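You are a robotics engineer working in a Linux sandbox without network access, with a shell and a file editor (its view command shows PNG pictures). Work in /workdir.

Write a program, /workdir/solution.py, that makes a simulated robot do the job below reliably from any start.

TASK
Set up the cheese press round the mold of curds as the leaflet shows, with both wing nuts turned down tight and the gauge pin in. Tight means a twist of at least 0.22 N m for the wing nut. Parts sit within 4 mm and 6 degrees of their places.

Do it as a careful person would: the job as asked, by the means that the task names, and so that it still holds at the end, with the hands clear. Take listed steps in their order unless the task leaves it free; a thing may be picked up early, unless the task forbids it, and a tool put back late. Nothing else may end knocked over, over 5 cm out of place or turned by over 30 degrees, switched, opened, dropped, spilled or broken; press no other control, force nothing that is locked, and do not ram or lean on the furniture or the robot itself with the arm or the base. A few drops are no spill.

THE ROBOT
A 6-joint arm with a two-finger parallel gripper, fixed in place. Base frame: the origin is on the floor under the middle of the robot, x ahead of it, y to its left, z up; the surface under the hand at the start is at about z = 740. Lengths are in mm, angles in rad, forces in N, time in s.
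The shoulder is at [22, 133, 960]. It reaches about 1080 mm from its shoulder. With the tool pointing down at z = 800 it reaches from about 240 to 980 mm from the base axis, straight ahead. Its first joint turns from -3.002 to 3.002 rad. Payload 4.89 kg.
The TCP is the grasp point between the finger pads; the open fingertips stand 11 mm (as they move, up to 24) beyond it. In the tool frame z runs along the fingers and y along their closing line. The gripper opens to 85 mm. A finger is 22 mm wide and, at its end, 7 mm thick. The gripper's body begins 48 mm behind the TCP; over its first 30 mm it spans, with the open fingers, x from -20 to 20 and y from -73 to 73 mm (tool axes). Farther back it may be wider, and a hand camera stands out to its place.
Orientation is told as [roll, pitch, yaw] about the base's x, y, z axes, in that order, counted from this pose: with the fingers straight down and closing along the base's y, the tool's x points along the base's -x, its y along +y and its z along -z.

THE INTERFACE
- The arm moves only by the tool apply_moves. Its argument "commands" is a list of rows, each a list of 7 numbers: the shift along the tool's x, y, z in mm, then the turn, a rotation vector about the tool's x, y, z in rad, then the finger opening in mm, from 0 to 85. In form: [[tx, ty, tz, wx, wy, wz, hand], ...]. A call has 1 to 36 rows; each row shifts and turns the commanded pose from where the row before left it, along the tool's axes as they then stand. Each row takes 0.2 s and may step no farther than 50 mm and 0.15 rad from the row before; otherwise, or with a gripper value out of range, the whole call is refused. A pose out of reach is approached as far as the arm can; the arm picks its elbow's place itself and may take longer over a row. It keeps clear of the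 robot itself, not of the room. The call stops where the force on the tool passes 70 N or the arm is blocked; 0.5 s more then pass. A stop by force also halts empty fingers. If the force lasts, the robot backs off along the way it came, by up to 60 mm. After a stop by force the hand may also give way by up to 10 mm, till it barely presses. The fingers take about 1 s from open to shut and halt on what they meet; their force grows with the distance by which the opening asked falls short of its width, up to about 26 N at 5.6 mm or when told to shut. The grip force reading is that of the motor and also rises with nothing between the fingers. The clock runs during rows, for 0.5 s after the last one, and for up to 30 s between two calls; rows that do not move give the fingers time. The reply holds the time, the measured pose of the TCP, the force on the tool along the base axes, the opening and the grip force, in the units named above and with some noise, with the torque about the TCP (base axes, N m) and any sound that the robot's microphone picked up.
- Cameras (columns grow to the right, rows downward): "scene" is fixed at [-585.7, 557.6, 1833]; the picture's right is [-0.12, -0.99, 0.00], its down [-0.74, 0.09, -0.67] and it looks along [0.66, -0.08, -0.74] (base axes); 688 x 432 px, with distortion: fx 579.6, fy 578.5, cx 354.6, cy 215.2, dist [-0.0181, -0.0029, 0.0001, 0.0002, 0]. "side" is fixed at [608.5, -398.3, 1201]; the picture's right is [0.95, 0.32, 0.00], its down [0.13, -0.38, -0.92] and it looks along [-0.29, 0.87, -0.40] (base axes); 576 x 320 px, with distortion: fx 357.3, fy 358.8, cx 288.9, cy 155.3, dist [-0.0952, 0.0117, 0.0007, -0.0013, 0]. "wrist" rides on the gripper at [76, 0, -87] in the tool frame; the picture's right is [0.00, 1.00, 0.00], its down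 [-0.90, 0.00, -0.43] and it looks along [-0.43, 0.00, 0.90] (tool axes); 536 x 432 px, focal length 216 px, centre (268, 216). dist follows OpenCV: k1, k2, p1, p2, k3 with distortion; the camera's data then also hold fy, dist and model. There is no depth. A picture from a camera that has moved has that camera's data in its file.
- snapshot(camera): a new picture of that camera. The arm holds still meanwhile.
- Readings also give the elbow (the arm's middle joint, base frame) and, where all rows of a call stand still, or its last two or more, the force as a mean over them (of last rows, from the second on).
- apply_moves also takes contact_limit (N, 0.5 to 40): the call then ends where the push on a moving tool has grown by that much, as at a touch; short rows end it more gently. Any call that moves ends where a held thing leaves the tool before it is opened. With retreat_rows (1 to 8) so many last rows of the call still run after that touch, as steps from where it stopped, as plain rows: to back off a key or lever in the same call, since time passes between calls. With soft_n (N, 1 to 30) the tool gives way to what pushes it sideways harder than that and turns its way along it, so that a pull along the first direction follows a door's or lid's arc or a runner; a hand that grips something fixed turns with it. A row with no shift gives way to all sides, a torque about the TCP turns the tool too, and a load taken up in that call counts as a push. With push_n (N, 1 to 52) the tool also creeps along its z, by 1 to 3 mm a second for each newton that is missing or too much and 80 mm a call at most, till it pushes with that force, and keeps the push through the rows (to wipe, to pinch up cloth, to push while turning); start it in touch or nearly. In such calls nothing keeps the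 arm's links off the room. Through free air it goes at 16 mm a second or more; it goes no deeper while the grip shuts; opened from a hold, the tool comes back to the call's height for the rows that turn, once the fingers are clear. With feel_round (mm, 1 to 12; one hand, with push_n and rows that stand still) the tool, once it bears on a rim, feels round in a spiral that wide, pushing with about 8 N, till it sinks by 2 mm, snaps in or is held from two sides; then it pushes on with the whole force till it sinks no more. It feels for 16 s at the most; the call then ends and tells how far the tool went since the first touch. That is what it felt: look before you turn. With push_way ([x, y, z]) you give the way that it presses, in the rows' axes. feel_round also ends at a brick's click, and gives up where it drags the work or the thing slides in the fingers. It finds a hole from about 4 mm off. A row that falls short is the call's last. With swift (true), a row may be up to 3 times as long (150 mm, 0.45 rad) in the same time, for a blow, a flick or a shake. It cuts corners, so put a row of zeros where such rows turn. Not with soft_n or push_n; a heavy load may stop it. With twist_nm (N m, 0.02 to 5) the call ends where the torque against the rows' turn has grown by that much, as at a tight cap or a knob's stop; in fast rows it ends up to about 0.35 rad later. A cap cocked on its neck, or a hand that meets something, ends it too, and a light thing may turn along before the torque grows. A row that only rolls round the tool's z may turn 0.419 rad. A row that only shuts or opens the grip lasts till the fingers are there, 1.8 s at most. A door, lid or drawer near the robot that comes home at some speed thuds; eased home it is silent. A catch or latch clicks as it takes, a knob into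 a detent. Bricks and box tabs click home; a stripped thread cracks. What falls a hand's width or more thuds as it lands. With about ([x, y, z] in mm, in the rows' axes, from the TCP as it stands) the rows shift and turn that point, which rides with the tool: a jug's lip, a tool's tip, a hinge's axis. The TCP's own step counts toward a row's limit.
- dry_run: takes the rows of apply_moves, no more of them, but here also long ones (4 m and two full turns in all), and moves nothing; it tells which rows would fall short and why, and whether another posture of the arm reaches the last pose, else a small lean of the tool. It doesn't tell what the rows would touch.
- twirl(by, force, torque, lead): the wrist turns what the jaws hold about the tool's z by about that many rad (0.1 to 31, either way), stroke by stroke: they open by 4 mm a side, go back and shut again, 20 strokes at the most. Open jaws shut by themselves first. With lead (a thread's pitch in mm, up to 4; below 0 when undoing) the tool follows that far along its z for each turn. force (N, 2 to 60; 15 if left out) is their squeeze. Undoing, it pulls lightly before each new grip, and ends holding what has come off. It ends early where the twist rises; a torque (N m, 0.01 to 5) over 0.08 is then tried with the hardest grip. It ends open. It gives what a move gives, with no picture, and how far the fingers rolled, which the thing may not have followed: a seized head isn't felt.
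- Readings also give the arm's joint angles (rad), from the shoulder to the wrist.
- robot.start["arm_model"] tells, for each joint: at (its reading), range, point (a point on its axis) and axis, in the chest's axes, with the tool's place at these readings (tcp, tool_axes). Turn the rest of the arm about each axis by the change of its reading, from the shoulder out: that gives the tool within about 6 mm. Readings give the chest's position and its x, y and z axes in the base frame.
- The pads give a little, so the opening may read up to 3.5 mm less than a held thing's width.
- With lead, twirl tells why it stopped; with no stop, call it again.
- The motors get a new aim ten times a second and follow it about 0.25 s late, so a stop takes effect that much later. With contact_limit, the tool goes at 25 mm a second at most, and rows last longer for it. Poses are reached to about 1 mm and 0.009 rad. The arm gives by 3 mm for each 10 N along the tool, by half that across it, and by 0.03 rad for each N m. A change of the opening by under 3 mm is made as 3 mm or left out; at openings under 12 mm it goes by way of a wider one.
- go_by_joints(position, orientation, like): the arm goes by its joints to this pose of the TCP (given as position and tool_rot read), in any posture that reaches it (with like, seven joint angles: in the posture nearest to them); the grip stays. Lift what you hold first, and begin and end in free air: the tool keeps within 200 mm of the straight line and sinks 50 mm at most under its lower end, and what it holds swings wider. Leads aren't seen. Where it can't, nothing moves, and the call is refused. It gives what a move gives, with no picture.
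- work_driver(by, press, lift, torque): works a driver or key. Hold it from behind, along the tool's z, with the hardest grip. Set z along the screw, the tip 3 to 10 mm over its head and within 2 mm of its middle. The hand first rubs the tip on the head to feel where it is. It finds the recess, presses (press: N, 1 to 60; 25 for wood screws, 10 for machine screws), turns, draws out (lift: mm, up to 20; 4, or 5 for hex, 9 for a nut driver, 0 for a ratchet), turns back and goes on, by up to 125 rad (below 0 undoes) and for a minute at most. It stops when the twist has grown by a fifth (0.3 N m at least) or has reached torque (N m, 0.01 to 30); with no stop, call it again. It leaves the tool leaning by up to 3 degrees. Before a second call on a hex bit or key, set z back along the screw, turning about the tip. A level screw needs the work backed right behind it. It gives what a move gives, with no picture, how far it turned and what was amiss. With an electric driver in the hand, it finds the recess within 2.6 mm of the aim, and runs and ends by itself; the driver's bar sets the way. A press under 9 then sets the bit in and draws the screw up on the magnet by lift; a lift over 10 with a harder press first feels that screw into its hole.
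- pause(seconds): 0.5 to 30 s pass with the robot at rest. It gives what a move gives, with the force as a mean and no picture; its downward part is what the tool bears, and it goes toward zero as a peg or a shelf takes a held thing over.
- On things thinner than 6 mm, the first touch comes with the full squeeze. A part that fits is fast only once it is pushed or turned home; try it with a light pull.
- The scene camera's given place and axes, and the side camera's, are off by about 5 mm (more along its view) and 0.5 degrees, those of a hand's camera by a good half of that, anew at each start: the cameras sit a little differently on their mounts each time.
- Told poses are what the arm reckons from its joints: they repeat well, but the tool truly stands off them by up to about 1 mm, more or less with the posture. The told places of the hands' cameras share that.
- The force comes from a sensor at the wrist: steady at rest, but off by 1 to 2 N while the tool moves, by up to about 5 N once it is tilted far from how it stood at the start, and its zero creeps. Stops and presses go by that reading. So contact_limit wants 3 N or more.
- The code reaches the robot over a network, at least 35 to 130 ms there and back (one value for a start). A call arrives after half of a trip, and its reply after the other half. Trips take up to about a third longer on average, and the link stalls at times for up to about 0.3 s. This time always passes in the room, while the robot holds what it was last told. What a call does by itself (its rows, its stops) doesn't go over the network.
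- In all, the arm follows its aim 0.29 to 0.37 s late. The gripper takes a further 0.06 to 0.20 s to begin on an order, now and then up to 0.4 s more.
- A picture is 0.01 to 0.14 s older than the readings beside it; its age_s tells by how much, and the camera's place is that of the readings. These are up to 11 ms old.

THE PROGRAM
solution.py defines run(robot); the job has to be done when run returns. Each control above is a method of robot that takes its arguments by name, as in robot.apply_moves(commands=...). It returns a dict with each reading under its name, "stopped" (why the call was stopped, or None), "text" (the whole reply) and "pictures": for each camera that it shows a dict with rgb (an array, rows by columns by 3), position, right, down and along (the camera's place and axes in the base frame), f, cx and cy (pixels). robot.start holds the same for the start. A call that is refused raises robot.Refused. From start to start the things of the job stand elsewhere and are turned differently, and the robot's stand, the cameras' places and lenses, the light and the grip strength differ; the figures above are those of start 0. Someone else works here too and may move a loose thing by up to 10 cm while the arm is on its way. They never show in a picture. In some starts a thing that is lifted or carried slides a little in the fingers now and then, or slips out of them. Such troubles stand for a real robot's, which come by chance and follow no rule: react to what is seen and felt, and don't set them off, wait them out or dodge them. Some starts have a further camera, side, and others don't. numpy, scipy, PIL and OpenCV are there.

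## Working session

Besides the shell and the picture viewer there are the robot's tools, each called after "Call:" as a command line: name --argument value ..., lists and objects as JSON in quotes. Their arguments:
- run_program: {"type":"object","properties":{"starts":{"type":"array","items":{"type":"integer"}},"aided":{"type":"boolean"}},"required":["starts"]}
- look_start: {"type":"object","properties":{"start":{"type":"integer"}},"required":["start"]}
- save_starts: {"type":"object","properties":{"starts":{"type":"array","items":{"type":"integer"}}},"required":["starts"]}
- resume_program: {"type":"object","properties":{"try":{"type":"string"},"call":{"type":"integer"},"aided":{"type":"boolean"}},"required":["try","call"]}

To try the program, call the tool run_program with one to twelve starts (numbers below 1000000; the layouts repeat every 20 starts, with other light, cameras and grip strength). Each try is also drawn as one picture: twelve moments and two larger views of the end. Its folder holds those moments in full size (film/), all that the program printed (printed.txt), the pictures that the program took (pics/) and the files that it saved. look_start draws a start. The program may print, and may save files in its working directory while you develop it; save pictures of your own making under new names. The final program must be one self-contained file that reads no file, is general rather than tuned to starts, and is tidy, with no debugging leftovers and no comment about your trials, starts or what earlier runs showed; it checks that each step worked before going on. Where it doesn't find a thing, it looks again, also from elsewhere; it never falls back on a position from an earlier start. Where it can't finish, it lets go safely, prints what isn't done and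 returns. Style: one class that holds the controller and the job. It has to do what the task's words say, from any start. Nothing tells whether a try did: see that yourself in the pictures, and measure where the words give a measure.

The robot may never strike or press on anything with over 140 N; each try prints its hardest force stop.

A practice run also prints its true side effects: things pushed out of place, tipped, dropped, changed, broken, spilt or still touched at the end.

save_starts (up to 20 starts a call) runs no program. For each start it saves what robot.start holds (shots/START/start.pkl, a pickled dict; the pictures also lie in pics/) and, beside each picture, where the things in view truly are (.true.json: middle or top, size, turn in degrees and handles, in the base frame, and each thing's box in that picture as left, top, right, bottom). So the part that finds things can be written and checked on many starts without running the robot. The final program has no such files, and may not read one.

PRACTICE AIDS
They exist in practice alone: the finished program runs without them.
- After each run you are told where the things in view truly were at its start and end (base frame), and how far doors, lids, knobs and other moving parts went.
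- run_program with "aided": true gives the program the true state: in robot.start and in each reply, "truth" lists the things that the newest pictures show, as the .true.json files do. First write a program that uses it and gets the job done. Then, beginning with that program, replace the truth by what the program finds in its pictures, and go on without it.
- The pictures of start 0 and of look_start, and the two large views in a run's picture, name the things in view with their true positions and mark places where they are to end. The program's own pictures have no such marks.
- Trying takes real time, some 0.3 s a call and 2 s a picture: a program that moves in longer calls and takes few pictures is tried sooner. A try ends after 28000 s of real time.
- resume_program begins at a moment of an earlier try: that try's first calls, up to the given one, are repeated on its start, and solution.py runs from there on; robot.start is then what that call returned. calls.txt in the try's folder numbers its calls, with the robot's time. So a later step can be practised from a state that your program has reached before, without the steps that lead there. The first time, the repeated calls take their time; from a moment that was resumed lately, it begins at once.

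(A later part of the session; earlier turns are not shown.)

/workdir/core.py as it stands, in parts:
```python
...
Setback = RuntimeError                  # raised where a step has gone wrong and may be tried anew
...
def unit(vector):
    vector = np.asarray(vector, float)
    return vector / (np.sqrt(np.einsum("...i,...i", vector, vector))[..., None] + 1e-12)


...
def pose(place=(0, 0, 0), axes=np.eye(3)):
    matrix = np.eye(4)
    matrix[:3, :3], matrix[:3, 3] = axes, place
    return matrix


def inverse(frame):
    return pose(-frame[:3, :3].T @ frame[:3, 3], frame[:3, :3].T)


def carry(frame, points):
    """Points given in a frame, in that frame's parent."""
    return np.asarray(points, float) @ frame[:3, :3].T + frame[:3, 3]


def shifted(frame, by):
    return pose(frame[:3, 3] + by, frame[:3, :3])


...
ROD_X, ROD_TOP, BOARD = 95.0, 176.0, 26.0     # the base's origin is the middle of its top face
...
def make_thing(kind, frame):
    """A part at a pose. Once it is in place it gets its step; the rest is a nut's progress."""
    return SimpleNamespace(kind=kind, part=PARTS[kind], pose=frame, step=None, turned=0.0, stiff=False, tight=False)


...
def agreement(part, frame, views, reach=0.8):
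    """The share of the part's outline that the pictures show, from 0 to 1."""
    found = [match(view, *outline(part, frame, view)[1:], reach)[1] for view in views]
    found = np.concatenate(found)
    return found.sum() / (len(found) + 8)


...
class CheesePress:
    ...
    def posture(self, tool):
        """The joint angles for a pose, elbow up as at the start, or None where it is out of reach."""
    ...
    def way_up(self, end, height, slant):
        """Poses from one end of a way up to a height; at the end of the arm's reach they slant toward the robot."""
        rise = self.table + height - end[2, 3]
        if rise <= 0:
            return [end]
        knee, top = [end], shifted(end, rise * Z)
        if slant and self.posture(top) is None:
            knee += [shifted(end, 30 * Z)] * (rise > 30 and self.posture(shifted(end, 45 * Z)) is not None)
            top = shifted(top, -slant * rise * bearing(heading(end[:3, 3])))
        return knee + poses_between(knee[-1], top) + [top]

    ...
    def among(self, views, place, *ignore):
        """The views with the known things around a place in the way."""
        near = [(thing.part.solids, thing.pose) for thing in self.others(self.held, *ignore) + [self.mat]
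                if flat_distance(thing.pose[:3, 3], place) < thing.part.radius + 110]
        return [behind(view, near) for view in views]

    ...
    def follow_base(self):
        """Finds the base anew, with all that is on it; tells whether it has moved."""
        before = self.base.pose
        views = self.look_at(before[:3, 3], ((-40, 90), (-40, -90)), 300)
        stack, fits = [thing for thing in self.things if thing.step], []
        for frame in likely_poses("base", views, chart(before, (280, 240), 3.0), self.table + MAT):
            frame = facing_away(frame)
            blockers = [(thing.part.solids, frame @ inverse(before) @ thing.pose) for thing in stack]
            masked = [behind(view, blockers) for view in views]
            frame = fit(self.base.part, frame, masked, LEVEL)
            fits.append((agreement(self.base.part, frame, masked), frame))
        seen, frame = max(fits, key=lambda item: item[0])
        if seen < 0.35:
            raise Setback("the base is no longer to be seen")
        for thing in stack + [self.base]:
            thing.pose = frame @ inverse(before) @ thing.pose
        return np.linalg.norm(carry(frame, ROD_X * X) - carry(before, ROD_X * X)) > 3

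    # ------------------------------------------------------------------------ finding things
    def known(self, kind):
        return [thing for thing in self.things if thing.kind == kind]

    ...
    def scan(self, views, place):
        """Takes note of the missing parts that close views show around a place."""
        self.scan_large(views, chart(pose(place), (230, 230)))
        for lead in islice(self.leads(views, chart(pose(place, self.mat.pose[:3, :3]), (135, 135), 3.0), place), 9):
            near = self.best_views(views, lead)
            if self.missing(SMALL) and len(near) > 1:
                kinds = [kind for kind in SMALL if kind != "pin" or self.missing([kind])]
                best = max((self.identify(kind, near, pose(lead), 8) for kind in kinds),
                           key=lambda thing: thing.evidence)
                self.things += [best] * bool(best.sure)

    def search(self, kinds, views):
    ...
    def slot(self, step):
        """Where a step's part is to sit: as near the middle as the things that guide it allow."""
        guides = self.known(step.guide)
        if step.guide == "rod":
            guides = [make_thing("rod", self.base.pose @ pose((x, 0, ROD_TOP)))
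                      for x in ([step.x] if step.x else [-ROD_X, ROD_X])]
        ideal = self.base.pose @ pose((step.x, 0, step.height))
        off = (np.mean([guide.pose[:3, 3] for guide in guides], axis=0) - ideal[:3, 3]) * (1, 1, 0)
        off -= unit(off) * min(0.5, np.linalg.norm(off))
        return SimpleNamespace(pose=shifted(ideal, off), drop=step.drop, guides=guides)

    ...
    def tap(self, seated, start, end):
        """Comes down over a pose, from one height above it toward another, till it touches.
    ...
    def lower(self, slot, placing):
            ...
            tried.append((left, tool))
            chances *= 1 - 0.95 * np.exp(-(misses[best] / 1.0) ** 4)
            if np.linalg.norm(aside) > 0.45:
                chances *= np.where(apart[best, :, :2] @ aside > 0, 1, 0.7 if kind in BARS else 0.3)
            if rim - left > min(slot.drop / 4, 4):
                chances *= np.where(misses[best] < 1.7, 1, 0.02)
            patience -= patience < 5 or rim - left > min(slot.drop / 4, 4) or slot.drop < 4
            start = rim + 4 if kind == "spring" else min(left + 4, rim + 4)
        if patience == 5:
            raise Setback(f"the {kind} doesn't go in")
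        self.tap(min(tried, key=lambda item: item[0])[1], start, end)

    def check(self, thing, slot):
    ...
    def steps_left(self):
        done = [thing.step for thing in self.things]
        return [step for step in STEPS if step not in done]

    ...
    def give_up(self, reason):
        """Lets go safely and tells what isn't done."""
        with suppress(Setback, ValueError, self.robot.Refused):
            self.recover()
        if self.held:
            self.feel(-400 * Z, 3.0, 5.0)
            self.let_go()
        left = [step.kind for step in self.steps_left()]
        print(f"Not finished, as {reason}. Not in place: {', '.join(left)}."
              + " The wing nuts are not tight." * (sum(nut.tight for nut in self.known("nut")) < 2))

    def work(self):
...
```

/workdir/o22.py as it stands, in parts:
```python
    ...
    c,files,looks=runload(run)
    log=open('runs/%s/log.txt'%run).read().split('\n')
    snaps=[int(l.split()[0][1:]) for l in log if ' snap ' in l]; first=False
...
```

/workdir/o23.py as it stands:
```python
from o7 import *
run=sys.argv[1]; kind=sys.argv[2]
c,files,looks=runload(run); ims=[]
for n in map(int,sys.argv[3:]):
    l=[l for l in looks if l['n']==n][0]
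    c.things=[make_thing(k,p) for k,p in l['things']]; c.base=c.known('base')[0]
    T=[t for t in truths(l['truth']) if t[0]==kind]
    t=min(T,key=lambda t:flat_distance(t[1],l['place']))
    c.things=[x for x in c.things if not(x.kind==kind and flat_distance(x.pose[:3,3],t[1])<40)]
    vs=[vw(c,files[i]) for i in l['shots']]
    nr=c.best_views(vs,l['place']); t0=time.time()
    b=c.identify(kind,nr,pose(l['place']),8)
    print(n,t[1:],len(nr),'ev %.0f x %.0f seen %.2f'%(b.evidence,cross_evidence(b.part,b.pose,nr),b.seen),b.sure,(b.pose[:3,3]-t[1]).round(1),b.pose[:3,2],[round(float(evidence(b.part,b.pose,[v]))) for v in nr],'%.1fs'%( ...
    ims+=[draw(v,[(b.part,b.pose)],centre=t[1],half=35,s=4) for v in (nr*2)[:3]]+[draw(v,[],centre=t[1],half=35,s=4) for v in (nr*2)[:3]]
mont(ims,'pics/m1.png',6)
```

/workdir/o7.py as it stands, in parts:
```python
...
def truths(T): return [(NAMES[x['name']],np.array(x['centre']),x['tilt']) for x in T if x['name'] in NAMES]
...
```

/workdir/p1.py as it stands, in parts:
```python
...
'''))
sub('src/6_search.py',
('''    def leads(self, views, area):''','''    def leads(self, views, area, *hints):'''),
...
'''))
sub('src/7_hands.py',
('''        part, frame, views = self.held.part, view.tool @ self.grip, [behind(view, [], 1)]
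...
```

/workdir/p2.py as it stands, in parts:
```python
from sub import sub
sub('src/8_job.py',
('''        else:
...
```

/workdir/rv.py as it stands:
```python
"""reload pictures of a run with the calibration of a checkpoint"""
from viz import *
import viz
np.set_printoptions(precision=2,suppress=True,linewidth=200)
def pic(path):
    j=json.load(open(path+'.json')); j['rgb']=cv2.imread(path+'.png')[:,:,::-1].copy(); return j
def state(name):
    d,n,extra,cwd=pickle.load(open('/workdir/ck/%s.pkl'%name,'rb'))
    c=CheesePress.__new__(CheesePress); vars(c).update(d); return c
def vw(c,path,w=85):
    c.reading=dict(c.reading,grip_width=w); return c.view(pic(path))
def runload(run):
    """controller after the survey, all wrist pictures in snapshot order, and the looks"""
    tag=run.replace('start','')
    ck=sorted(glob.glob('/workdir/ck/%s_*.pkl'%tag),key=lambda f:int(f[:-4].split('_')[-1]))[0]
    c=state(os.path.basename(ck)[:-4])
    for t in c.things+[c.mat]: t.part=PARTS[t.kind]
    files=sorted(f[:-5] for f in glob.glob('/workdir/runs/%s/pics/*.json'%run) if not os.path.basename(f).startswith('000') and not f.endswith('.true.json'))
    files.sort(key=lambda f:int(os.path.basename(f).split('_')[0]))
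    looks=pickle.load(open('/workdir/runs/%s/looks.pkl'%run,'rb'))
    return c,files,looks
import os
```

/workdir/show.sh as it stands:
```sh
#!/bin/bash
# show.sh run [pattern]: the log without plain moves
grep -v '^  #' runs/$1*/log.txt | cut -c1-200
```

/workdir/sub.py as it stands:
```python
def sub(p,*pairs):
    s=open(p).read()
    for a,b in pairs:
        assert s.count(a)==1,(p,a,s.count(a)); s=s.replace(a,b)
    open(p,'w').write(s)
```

```bash
cd /workdir; grep -E '^  #(41[89]|4[234][0-9]|49[2-9]|50[0-4]) ' runs/031_start32/log.txt | grep -E 'contact|#42[01]|#50[34]' | sed -E 's/R[0-9]+ apply //; s/\{.contact_limit.: 4.0\}//; s/stopped in (row [0-9]+).*/\1/' | cut -c1-170; for r in runs/02[9]* runs/03*; do echo $r; ./show.sh ${r#runs/} | awk '/aim nut/{f=1} f&&/ tap /{print "   ",$0} /lower nut/{f=0;print}' | cut -c1-100; done 2>/dev/null | grep -v '^runs/029' | grep -A100 030_start47 | grep -v -A0 XXXX | head -70
```

```text
  #420 n=13  t=761 p=[553.5 598.1 966.7] r=[131.3 -90.  -84.6] F=[ 4.8 -0.3 -0.8] M=[ 0.25 -0.2   0.54] w=42.0 g=23 j6=0.00 row 11
  #421 n=1  t=762 p=[553.5 598.  970.4] r=[ 83.4 -90.  -36.7] F=[ 4.1 -0.6 -2.6] M=[ 0.29 -0.24  0.49] w=42.0 g=23 j6=0.00  
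  #424 n=9  t=767 p=[556.2 593.8 966.8] r=[-175.7  -89.7 -137.6] F=[ 4.3 -0.5 -1.5] M=[ 0.26 -0.24  0.53] w=42.0 g=22 j6=0.00 row 8
  #428 n=9  t=772 p=[558.7 594.3 965.4] r=[ 175.9  -89.7 -129.2] F=[ 4.6 -1.3 -1.5] M=[ 0.3  -0.21  0.57] w=41.6 g=22 j6=0.00 row 9
  #432 n=8  t=777 p=[558.3 593.9 966.2] r=[-79.2 -89.6 125.9] F=[ 4.2 -0.7 -2.3] M=[ 0.25 -0.21  0.57] w=41.6 g=22 j6=-0.01 row 5
  #435 n=8  t=781 p=[558.9 594.9 966.5] r=[-178.2  -89.8 -135.1] F=[ 4.5 -1.  -1.9] M=[ 0.18 -0.19  0.57] w=41.6 g=23 j6=0.00 row 7
  #438 n=9  t=786 p=[559.1 594.7 965.1] r=[-165.3  -90.  -148.3] F=[ 5.8 -2.1 -3.1] M=[ 0.16 -0.22  0.04] w=42.0 g=22 j6=0.00 row 8
  #442 n=7  t=791 p=[556.5 594.7 967.9] r=[-173.   -89.6 -140.3] F=[ 4.6 -0.7 -1.5] M=[ 0.25 -0.22  0.56] w=42.0 g=22 j6=0.00 row 6
  #446 n=9  t=796 p=[557.5 595.8 968.1] r=[-26.4 -89.7  73.1] F=[ 4.9 -0.7 -0.9] M=[ 0.23 -0.18  0.59] w=42.0 g=22 j6=-0.00 row 7
  #495 n=13  t=887 p=[552.1 601.1 968.4] r=[-117.1  -89.3  146.8] F=[ 4.8 -0.1 -2.1] M=[ 0.21 -0.35  0.38] w=40.7 g=22 j6=-0.01 row 10
  #498 n=9  t=891 p=[553.7 598.4 968.3] r=[-130.2  -89.2  160. ] F=[ 4.6  0.  -2.7] M=[ 0.23 -0.42  0.33] w=40.7 g=22 j6=-0.01 row 8
  #502 n=9  t=897 p=[551.8 597.3 965.3] r=[-113.3  -89.5  142.8] F=[-3.1  3.4 -3.6] M=[ 0.25 -0.43 -0.12] w=33.2 g=16 j6=-0.01 row 9
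  #503 n=1  t=899 p=[551.7 597.3 965.5] r=[-107.4  -89.5  136.5] F=[ 4.8  0.5 -3.4] M=[ 0.26 -0.43  0.26] w=52.7 g=0 j6=-0.01  
  #504 n=3  t=900 p=[524.5 579.2 965.6] r=[-107.1  -89.5  136.7] F=[ 5.3  0.5 -3.2] M=[ 0.27 -0.38  0.34] w=52.7 g=0 j6=-0.01  
runs/030_start47
    #480 tap [519.5 423.4] 10 -3 (4.44 [ 0.12 -0.02])
    #484 tap [522. 420.] 8.44 -0.56 (1.56 [ 0.78 -0.57])
#484 lower nut 0 1.56
    #842 tap [385.97 555.91] 10 -3 (3.49 [0.3  0.04])
    #846 tap [389. 552.] 7.49 -1.51 (0.58 [-0.59  0.77])
#846 lower nut 0 0.58
runs/030_start48
    #463 tap [520.02 631.78] 10 -3 (3.20 [-0.07 -0.4 ])
    #466 tap [523. 629.] 7.20 -1.80 (-0.07 [ 0.39 -0.19])
#466 lower nut 0 -0.07
    #515 tap [385.52 766.95] 10 -3 (3.14 [-0.03 -0.06])
    #517 tap FAILED[stopped in row 1: the held thing left the tool; the commanded pose is now the me
    #545 tap [396.73 769.55] 10 -3 (3.96 [0.04 0.13])
    #549 tap [399. 773.] 7.96 -1.04 (0.87 [-0.07  0.5 ])
#549 lower nut 0 0.87
runs/030_start58
runs/031_start32
    #420 tap [553.88 597.52] 10 -3 (2.94 [0.06 0.21])
    #424 tap [557. 594.] 6.94 -2.06 (3.04 [-0.25 -0.19])
    #428 tap [558. 595.] 6.94 -2.06 (1.64 [ 0.49 -0.79])
    #432 tap [558. 594.] 5.64 -2.06 (2.44 [-0.03  0.12])
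    #435 tap [559. 595.] 6.44 -2.06 (2.74 [-0.27  0.1 ])
    #438 tap [557. 596.] 6.74 -2.06 (1.34 [ 1.74 -1.91])
    #442 tap [557. 595.] 5.34 -2.06 (4.14 [-0.22 -0.07])
    #446 tap [557. 596.] 6.94 -2.06 (4.34 [ 0.25 -0.07])
#446 lower nut 6 4.14
    #495 tap [552.06 601.76] 10 -3 (4.15 [-0.1  -0.11])
    #498 tap [554. 598.] 8.15 -0.85 (4.02 [0.19 0.09])
    #502 tap [555. 597.] 8.02 -0.85 (1.02 [-3.97  1.26])
#502 lower nut 1 1.02
runs/031_start39
    #418 tap [516.99 357.32] 10 -3 (3.76 [-0.35 -0.1 ])
    #421 tap [518. 353.] 7.76 -1.24 (0.65 [-0.56  0.52])
#421 lower nut 0 0.65
    #471 tap [385.91 484.83] 10 -3 (3.22 [ 0.05 -0.11])
    #475 tap [389. 481.] 7.22 -1.78 (1.92 [-0.07  0.6 ])
    #479 tap [389. 482.] 5.92 -1.78 (2.72 [-0.58 -0.47])
    #483 tap [388. 481.] 6.72 -1.78 (2.12 [0.2  0.19])
    #487 tap [388. 482.] 6.12 -1.78 (2.32 [ 0.1  -0.82])
    #490 tap [388. 480.] 6.32 -1.78 (2.72 [-0.81  1.96])
    #494 tap [389. 481.] 6.72 -1.78 (-0.58 [ 0.41 -0.25])
#494 lower nut 5 2.72
runs/031_start41
    #505 tap [449.33 490.56] 10 -3 (3.89 [-0.2  -0.35])
    #508 tap [452. 487.] 7.89 -1.11 (0.58 [-0.59 -0.41])
#508 lower nut 0 0.58
    #591 tap [316.87 627.66] 10 -3 (2.82 [-0.32 -0.36])
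    #595 tap [320. 624.] 6.82 -2.18 (0.24 [-1.1  -0.19])
#595 lower nut 0 0.24
runs/031_start78
    #453 tap [414.71 527.72] 10 -3 (3.32 [-0.26  0.01])
    #456 tap [418. 525.] 7.32 -1.68 (0.75 [-0.55 -0.75])
#456 lower nut 0 0.75
    #498 tap [283.27 659.37] 10 -3 (3.55 [ 0.03 -0.29])
    #502 tap [287. 657.] 7.55 -1.45 (0.71 [-0.6 -0.3])
#502 lower nut 0 0.71
```

```bash
cd /workdir; cat > o31.py <<'E'
from o7 import *
import re
def nums(s): return np.array(re.findall(r'-?\d+\.?\d*',s),float)
for run in ['030_start47','030_start48','031_start32','031_start39','031_start41','031_start78']:
    c,files,looks=runload(run); A=c.base.pose.copy(); tag=run.replace('start','')
    cks=sorted(int(f[:-4].split('_')[-1]) for f in glob.glob('ck/%s_*.pkl'%tag))
    L=open('runs/%s/log.txt'%run).read().split('\n')
    for i,l in enumerate(L):
        if ' aim nut' not in l: continue
        z=nums(l.split('[')[1]); j=next(k for k in range(i,len(L)) if ' lower' in L[k])
        if 'FAILED' in L[j]: continue
        taps=[k for k in range(i,j) if ' tap ' in L[k]]; ref=nums(L[taps[0]].split('[')[1])[:2]
        y=np.array([-z[1],z[0]]); first=nums(L[taps[1]].split('[')[1])[:2]
        aim=min((ref+4.5*y,ref-4.5*y),key=lambda p:np.linalg.norm(p-first))
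        felt=nums(L[taps[-1]-1].split('p=[')[1].split(']')[0])[:2]
        n=int(L[j].split()[0][1:]); m=[k for k in cks if k>n]
        d=state('%s_%d'%(tag,m[0])); B=d.base.pose
        x=min((95,-95),key=lambda x:np.linalg.norm(carry(B,x*X)[:2]-aim)); rb=carry(B,x*X)[:2]; ra=carry(A,x*X)[:2]
        lk=[k for k in looks if k['by']=='check' and k['n']<n and abs(k['place'][2]-B[2,3]-164)<2 and np.linalg.norm(k['place'][:2]-rb)<10][-1]
        c.things=[make_thing(k,p) for k,p in lk['things']]; c.base=c.known('base')[0]
        rod=make_thing('rod',c.base.pose@pose((x,0,ROD_TOP)))
        vs=c.among([vw(c,files[s]) for s in lk['shots']],rod.pose[:3,3],c.base)
        f=fit(rod.part,rod.pose,vs,(1.5,1.5,0.05,1e-3,1e-3,0.003))
        R=np.array([z[:2],y]); T=truths(lk['truth']); tb=[t for t in lk['truth'] if 'base' in t['name']][0]
        print(run[-2:],n,x,'taps',len(taps)-1,'felt-aim',R@(felt-aim),'calib-aim',R@(ra-rb),'tip-aim',R@(f[:2,3]-rb),'%.2f'%agreement(rod.part,f,vs),len(vs))
E
python3 o31.py
```

```text
47 484 95 taps 1 felt-aim [ 0.05 -0.17] calib-aim [-0.33  0.14] tip-aim [-0.9  -0.09] 0.44 2
47 846 -95 taps 1 felt-aim [-0.72  0.23] calib-aim [0.41 0.44] tip-aim [-0.2   0.44] 0.45 2
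48 466 95 taps 1 felt-aim [0.13 0.27] calib-aim [-0.13 -0.37] tip-aim [-0.93 -0.28] 0.47 2
48 549 -95 taps 1 felt-aim [0. 0.] calib-aim [0. 0.] tip-aim [0. 0.] 0.52 2
32 446 95 taps 7 felt-aim [1.24 0.71] calib-aim [-0.49 -0.23] tip-aim [-0.21 -1.39] 0.52 2
32 502 95 taps 2 felt-aim [-2.41  0.73] calib-aim [-0.39 -0.36] tip-aim [ 0.21 -1.38] 0.52 2
39 421 95 taps 1 felt-aim [0.1  0.53] calib-aim [-0.29  0.13] tip-aim [0.08 0.22] 0.54 2
39 494 -95 taps 6 felt-aim [ 0.24 -1.45] calib-aim [0.21 0.48] tip-aim [-0.1   0.17] 0.51 2
41 508 95 taps 1 felt-aim [-1.    0.53] calib-aim [-0.51  0.61] tip-aim [-0.21 -0.2 ] 0.47 2
41 595 -95 taps 1 felt-aim [-0.61  0.64] calib-aim [-0.43  0.73] tip-aim [-0.64 -0.05] 0.54 2
78 456 95 taps 1 felt-aim [-0.38  0.06] calib-aim [0.1  0.12] tip-aim [ 0.55 -0.19] 0.49 2
78 502 -95 taps 1 felt-aim [-0.98  0.53] calib-aim [-0.29  0.21] tip-aim [-0.74  0.26] 0.49 2
```

```bash
cd /workdir; python3 - <<'E'
from sub import sub
sub('src/5_control.py',
('''            knee += [shifted(end, 30 * Z)] * (rise > 30 and self.posture(shifted(end, 45 * Z)) is not None)
''','''            if rise > 30 and self.posture(shifted(end, 45 * Z)) is not None:
                knee.append(shifted(end, 30 * Z))
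'''))
sub('src/8_job.py',
('''        left = [step.kind for step in self.steps_left()]
        print(f"Not finished, as {reason}. Not in place: {', '.join(left)}."
              + " The wing nuts are not tight." * (sum(nut.tight for nut in self.known("nut")) < 2))
''','''        print(f"Not finished, as {reason}. Not in place: {', '.join(step.kind for step in self.steps_left())}.")
        if sum(nut.tight for nut in self.known("nut")) < 2:
            print("The wing nuts are not both tight.")
'''))
sub('src/6_search.py',
('''        for thing in stack + [self.base]:
            thing.pose = frame @ inverse(before) @ thing.pose
        return np.linalg.norm(carry(frame, ROD_X * X) - carry(before, ROD_X * X)) > 3
''','''        rods = np.array([ROD_X * X, -ROD_X * X])
        moved = np.linalg.norm(carry(frame, rods) - carry(before, rods), axis=1).max() > 2
        if moved:
            for thing in stack + [self.base]:
                thing.pose = frame @ inverse(before) @ thing.pose
        return moved
'''),
('''                self.things += [best] * bool(best.sure)
''','''                if best.sure:
                    self.things.append(best)
'''))
sub('src/7_hands.py',
('''        if patience == 5:
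            raise Setback(f"the {kind} doesn't go in")
        self.tap(min(tried, key=lambda item: item[0])[1], start, end)
''','''        if patience < 5:        # it has found its way in, but sticks: back to where it went deepest
            left = self.tap(min(tried, key=lambda item: item[0])[1], start, end)[0]
        if patience == 5 or kind == "nut" and left > enough:
            raise Setback(f"the {kind} doesn't go in")
'''),
("off -= unit(off) * min(0.5, np.linalg.norm(off))","off -= unit(off) * min(1.0, np.linalg.norm(off))"))
E
python3 build.py; grep -n '\* (.*[<>].*)' core.py | grep -E '\] \*|" \*' ; python3 o23.py 031_start32 nut 559; ./show.sh 031_start32 | grep -E 'scan|FAILED' | sed -n '20,200p' | awk '{print $2,$3,$4,$5}' | tr '\n' ';' | cut -c1-1500; ./show.sh 031_start41 | grep -E -B3 -A6 'advance FAILED' | grep -v -E 'shows_press|reach [0-9]' | cut -c1-170
```

```text
559 (array([644., 725., 754.]), 82) 3 ev 9 x 1 seen 0.36 False [ -6.6 -16.6  -5. ] [-0.24 -0.   -0.97] [2, 19, 7] 0.6s
scan [506. 94.] (nut);find FAILED[can't multiply sequence;take FAILED[can't multiply sequence;advance FAILED[can't multiply sequence;scan [ 71. 122.];find FAILED[can't multiply sequence;take FAILED[can't multiply sequence;advance FAILED[can't multiply sequence;scan [-139. 0.] (nut);find FAILED[can't multiply sequence;take FAILED[can't multiply sequence;advance FAILED[can't multiply sequence;scan [ 71. 125.];scan [-139. 0.] (nut);scan [485. 76.] (nut);scan [ 214. -253.];scan [529. -5.] (nut);scan [ 301. -119.];scan [ 457. -206.];scan [ 298. -155.];scan [-139. 42.] (nut);scan [ 394. -167.];scan [506. 97.] (nut);scan [521. 55.] (nut);find FAILED[can't multiply sequence;take FAILED[can't multiply sequence;advance FAILED[can't multiply sequence;scan [ 74. 122.];scan [-139.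 6.] (nut);find FAILED[can't multiply sequence;take FAILED[can't multiply sequence;advance FAILED[can't multiply sequence;scan [-139. 0.] (nut);find FAILED[can't multiply sequence;take FAILED[can't multiply sequence;advance FAILED[can't multiply sequence;scan [ 71. 125.];scan [-139. 0.] (nut);scan [485. 73.] (nut);scan [532. -5.] (nut);scan [ 34. -243.];scan [ 211. -253.];scan [-497. -247.] (nut);scan [ 301. -119.];scan [ 457. -203.];scan [-139. 42.] (nut);scan [ 298. -155.];scan [ 394. -167.];scan [506. 97.] (nut);scan [524. 52.] (nut);find FAILED[can't multiply sequence;take FAILED[can't multiply sequence;advance FAILED[can't multiply sequence;give_up FAILED[can't multiply sequence;work FAILED[can't multiply se
#187 tap [397. 566.] 88 -1.50 (46.87 [-0.48  0.55])
#187 lower press bar 0 46.87
#193 check FAILED[the press bar is not in its place] press bar 0.13 0.74 [ 0.7   0.55 45.74] [  0.32   0.58 145.74] err[0.1 0.7 0.2] T4
#193 advance FAILED[the press bar is not in its place] press bar 346.40 897.75 59.72
#195 recover ?
#201 find press bar 0.86 423.83 [397.02 566.95 924.99] axis 1.00 err[ 0.   0.9 -0. ] T4 False
#209 pick press bar z [-0.05  0.06 -1.  ] seen 0.77 w 34 33.90 grip [-0.76  0.   17.85]
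#209 take press bar 0 0.15
#211 study_grip press bar False 0.79 0.79 [-0.73 -0.06  0.02] [-0.68 -0.06  0.37] [-0.04 -0.29 -0.08]
--
#366 find top bar 0.88 546.06 [661.85 421.39 759.41] axis 1.00 err[0.8 0.4 1.4] T0 True
#368 pick FAILED[the top bar is no longer where it was] top bar z [ 0.  0. -1.] seen 0.07 w 28 40.00 grip ?
#368 take FAILED[the top bar is no longer where it was] top bar 0 0.24
#368 advance FAILED[the top bar is no longer where it was] top bar 621.30 1939.43 73.78
#370 recover ?
#376 scan [290.  85.] ()
#382 find top bar 0.89 556.86 [640.32 450.76 759.41] axis 1.00 err[0.3 0.8 1.4] T0 True
#392 pick top bar z [ 0.  0. -1.] seen 0.80 w 28 28.00 grip [-0.42  0.   18.14]
#392 take top bar 0 0.40
--
#477 reach FAILED[something is in the way of the fingers] 0.85 0.60 True [ 0.11 -1.04  3.23]
#477 pick FAILED[something is in the way of the fingers] nut z [ 0.    0.29 -0.96] seen 0.63 w 15 22.40 grip ?
#477 take FAILED[something is in the way of the fingers] nut 0 2.10
#477 advance FAILED[something is in the way of the fingers] nut 796.10 2458.74 81.53
#479 recover ?
#485 find nut 0.62 77.59 [445.87 197.25 749.35] axis 0.00 err[0.9 0.3 0.3] T90 True
#493 pick nut z [ 0. -0. -1.] seen 0.50 w 42 41.90 grip [-3.05  0.   16.84]
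#493 take nut 0 3.10
#495 study_grip nut False 0.52 0.56 [0.07 0.24 0.01] [-2.68  0.01  4.8 ] [-0.11  3.22  0.45]
--
#543 reach FAILED[something is in the way of the fingers] 0.85 0.60 True [ 0.3  -1.15  3.29]
#543 pick FAILED[something is in the way of the fingers] nut z [ 0.01  0.28 -0.96] seen 0.50 w 15 22.10 grip ?
#543 take FAILED[something is in the way of the fingers] nut 1 2.09
#543 advance FAILED[something is in the way of the fingers] nut 923.60 3255.10 86.51
#545 recover ?
#551 find nut 0.59 71.10 [649.43 197.05 749.29] axis -0.00 err[1.4 1.1 1.3] T90 True
#551 push_clear nut False [-0.71 -0.71  0.  ]
#559 pick nut z [ 0.    0.02 -1.  ] seen 0.61 w 15 12.00 grip [-4.59  2.5  23.22]
#564 lay_aside nut [649.32 300.93 753.41] False
```

View /workdir/pics/m1.png

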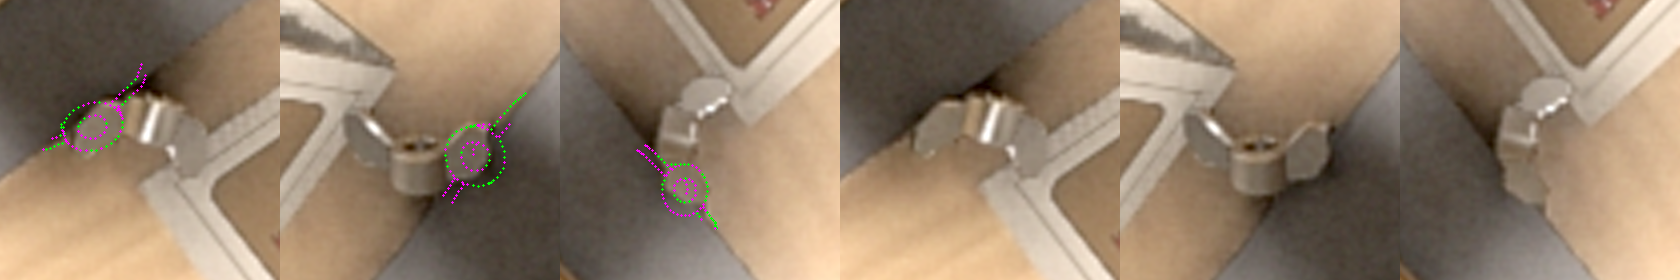

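```bash
cd /workdir && wc -l src/*.py && cat build.py && cat tdev.py
```

```text
  206 src/1_geometry.py
  158 src/2_parts.py
  339 src/3_vision.py
   57 src/4_arm.py
  240 src/5_control.py
  220 src/6_search.py
  346 src/7_hands.py
  116 src/8_job.py
 1682 total
import glob,sys
src=''.join(open(f).read() for f in sorted(glob.glob('/workdir/src/[0-9]_*.py')))
src=src.rstrip()+'\n'
open('/workdir/core.py','w').write(src)
if len(sys.argv)>1:
    open('/workdir/solution.py','w').write(src+('' if sys.argv[1]=='final' else '\n\n'+open(sys.argv[1]).read()))
import sys; sys.path.insert(0,"/workdir")
import devlib
def run(robot):
    devlib.drive(globals(),robot,limit=9500,most=9)
```

```bash
cd /workdir && cat src/8_job.py
```

```text
    # ------------------------------------------------------------------------ tightening

    def stroke(self, nut):
        """Pinches a nut's hub and turns it by half a turn, or till it is tight.

        The pads slip on the hub before they drive the wings, which gives warning of the seat.
        From there it goes in steps so small that the twist can't pass its peak.
        """
        zero, first = self.reading["torque"][2], self.joints()[5]
        last, started = min(first + np.pi, self.arm.limits[5, 1] - 0.15), nut.turned > RUN / 2
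        self.opening, twist, enough = HUB - 8, 0.0, TIGHT if started else 0.3
        if nut.turned + last - first < RUN + 0.2:
            self.roll(last - first, PITCH, twist_nm=0.4 if started else 0.15)
        elif nut.stiff:
            self.set_fingers(HUB - 8)
        else:
            self.roll(last - first, PITCH, 0.1, twist_nm=0.12)
        while self.holding():
            twist = self.reading["torque"][2] - zero
            if twist >= enough or self.joints()[5] > last - 0.05:
                break
            self.glide(self.tool() @ pose(axes=turn(min(0.12, (PEAK - twist) / STIFFNESS) * Z)))
        cocked = twist >= enough and not started
        if cocked:
            self.roll(max(-1.5, -2.9 - self.joints()[5]))
        angle = self.joints()[5] - first
        nut.turned, nut.stiff, nut.tight = nut.turned + angle, twist > 0.1, started and twist >= TIGHT
        nut.pose = nudged(nut.pose, np.r_[0, 0, -PITCH * angle / (2 * np.pi), 0, 0, -angle])
        nut.pose[2, 3] = max(nut.pose[2, 3], self.base.pose[2, 3] + ROD_TOP)
        if cocked:
            raise Setback("the nut jams on its thread")

    def turn_down(self, nut):
        """Turns a nut a few times to start it, and later by a single turn, so that the other one keeps up."""
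        place = nut.pose[:3, 3] + (fingertip(HUB) + 13) * Z
        tools = [pose(place, tool_axes(heading(side * nut.pose[:3, 0]))) for side in (1, -1)]
        tool = min(tools, key=lambda tool: np.inf if self.posture(tool) is None else self.posture(tool)[5])
        self.opening = 48.0
        self.travel(tool)
        self.align(tool)
        if self.feel(-18 * Z, 3.0, 5.0):
            raise Setback("something is in the way of the fingers")
        for left in reversed(range(2 if nut.turned > RUN / 2 else 6)):
            self.stroke(nut)
            there, self.opening = self.holding(), 48.0
            if nut.tight or not there or not left or self.joints()[5] < 0.15:
                break
            self.roll(-np.pi)
        self.set_fingers(48)
        self.shift(30 * Z)
        if not there and not self.follow_base() or nut.turned > 1.8 * RUN and not nut.tight:
            nut.step = None
            raise Setback("the nut hasn't taken hold on its rod")

    # ------------------------------------------------------------------------ the job

    def recover(self):
        """Frees the hand after a setback."""
        tool = self.tool()
        if self.held and self.holding():
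            self.shift(10 * Z, 5.0)
            return self.lay_aside()
        if self.held:
            place = carry(tool, self.grip[:3, 3])
            place[2] = self.floor(place[None])[0]
            self.held.pose = pose(place) @ RESTING[self.held.kind][0]
            self.held = self.grip = None
        self.set_fingers(max(self.opening, self.reading["grip_width"] + 6))
        self.feel(-30 * tool[:3, 2], 5.0, 10.0)

    def steps_left(self):
        done = [thing.step for thing in self.things]
        return [step for step in STEPS if step not in done]

    def advance(self):
        """Does the next thing that is due."""
        step, loose = self.steps_left()[0], [nut for nut in self.known("nut") if not nut.tight]
        if self.mat is None:
            self.find_base()
            self.survey(self.calibrate_camera())
        elif step.kind == "pin" and loose:
            self.turn_down(min(loose, key=lambda nut: nut.turned))
        else:
            self.install(step)

    def give_up(self, reason):
        """Lets go safely and tells what isn't done."""
        with suppress(Setback, ValueError, self.robot.Refused):
            self.recover()
        if self.held:
            self.feel(-400 * Z, 3.0, 5.0)
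            self.let_go()
        print(f"Not finished, as {reason}. Not in place: {', '.join(step.kind for step in self.steps_left())}.")
        if sum(nut.tight for nut in self.known("nut")) < 2:
            print("The wing nuts are not both tight.")

    def work(self):
        """Goes through the leaflet; after a setback the step is tried anew."""
        setbacks, troubled = Counter(), False
        while self.steps_left():
            stage = len(self.steps_left())
            try:
                if troubled:
                    self.recover()
                self.advance()
                troubled = False
            except (Setback, ValueError, self.robot.Refused) as setback:
                setbacks[stage], troubled = setbacks[stage] + 1, True
                if setbacks[stage] > 7:
                    self.give_up(setback)
                    break
        self.shift(max(0, self.table + 380 - self.tool()[2, 3]) * Z)


def run(robot):
    CheesePress(robot).work()
```

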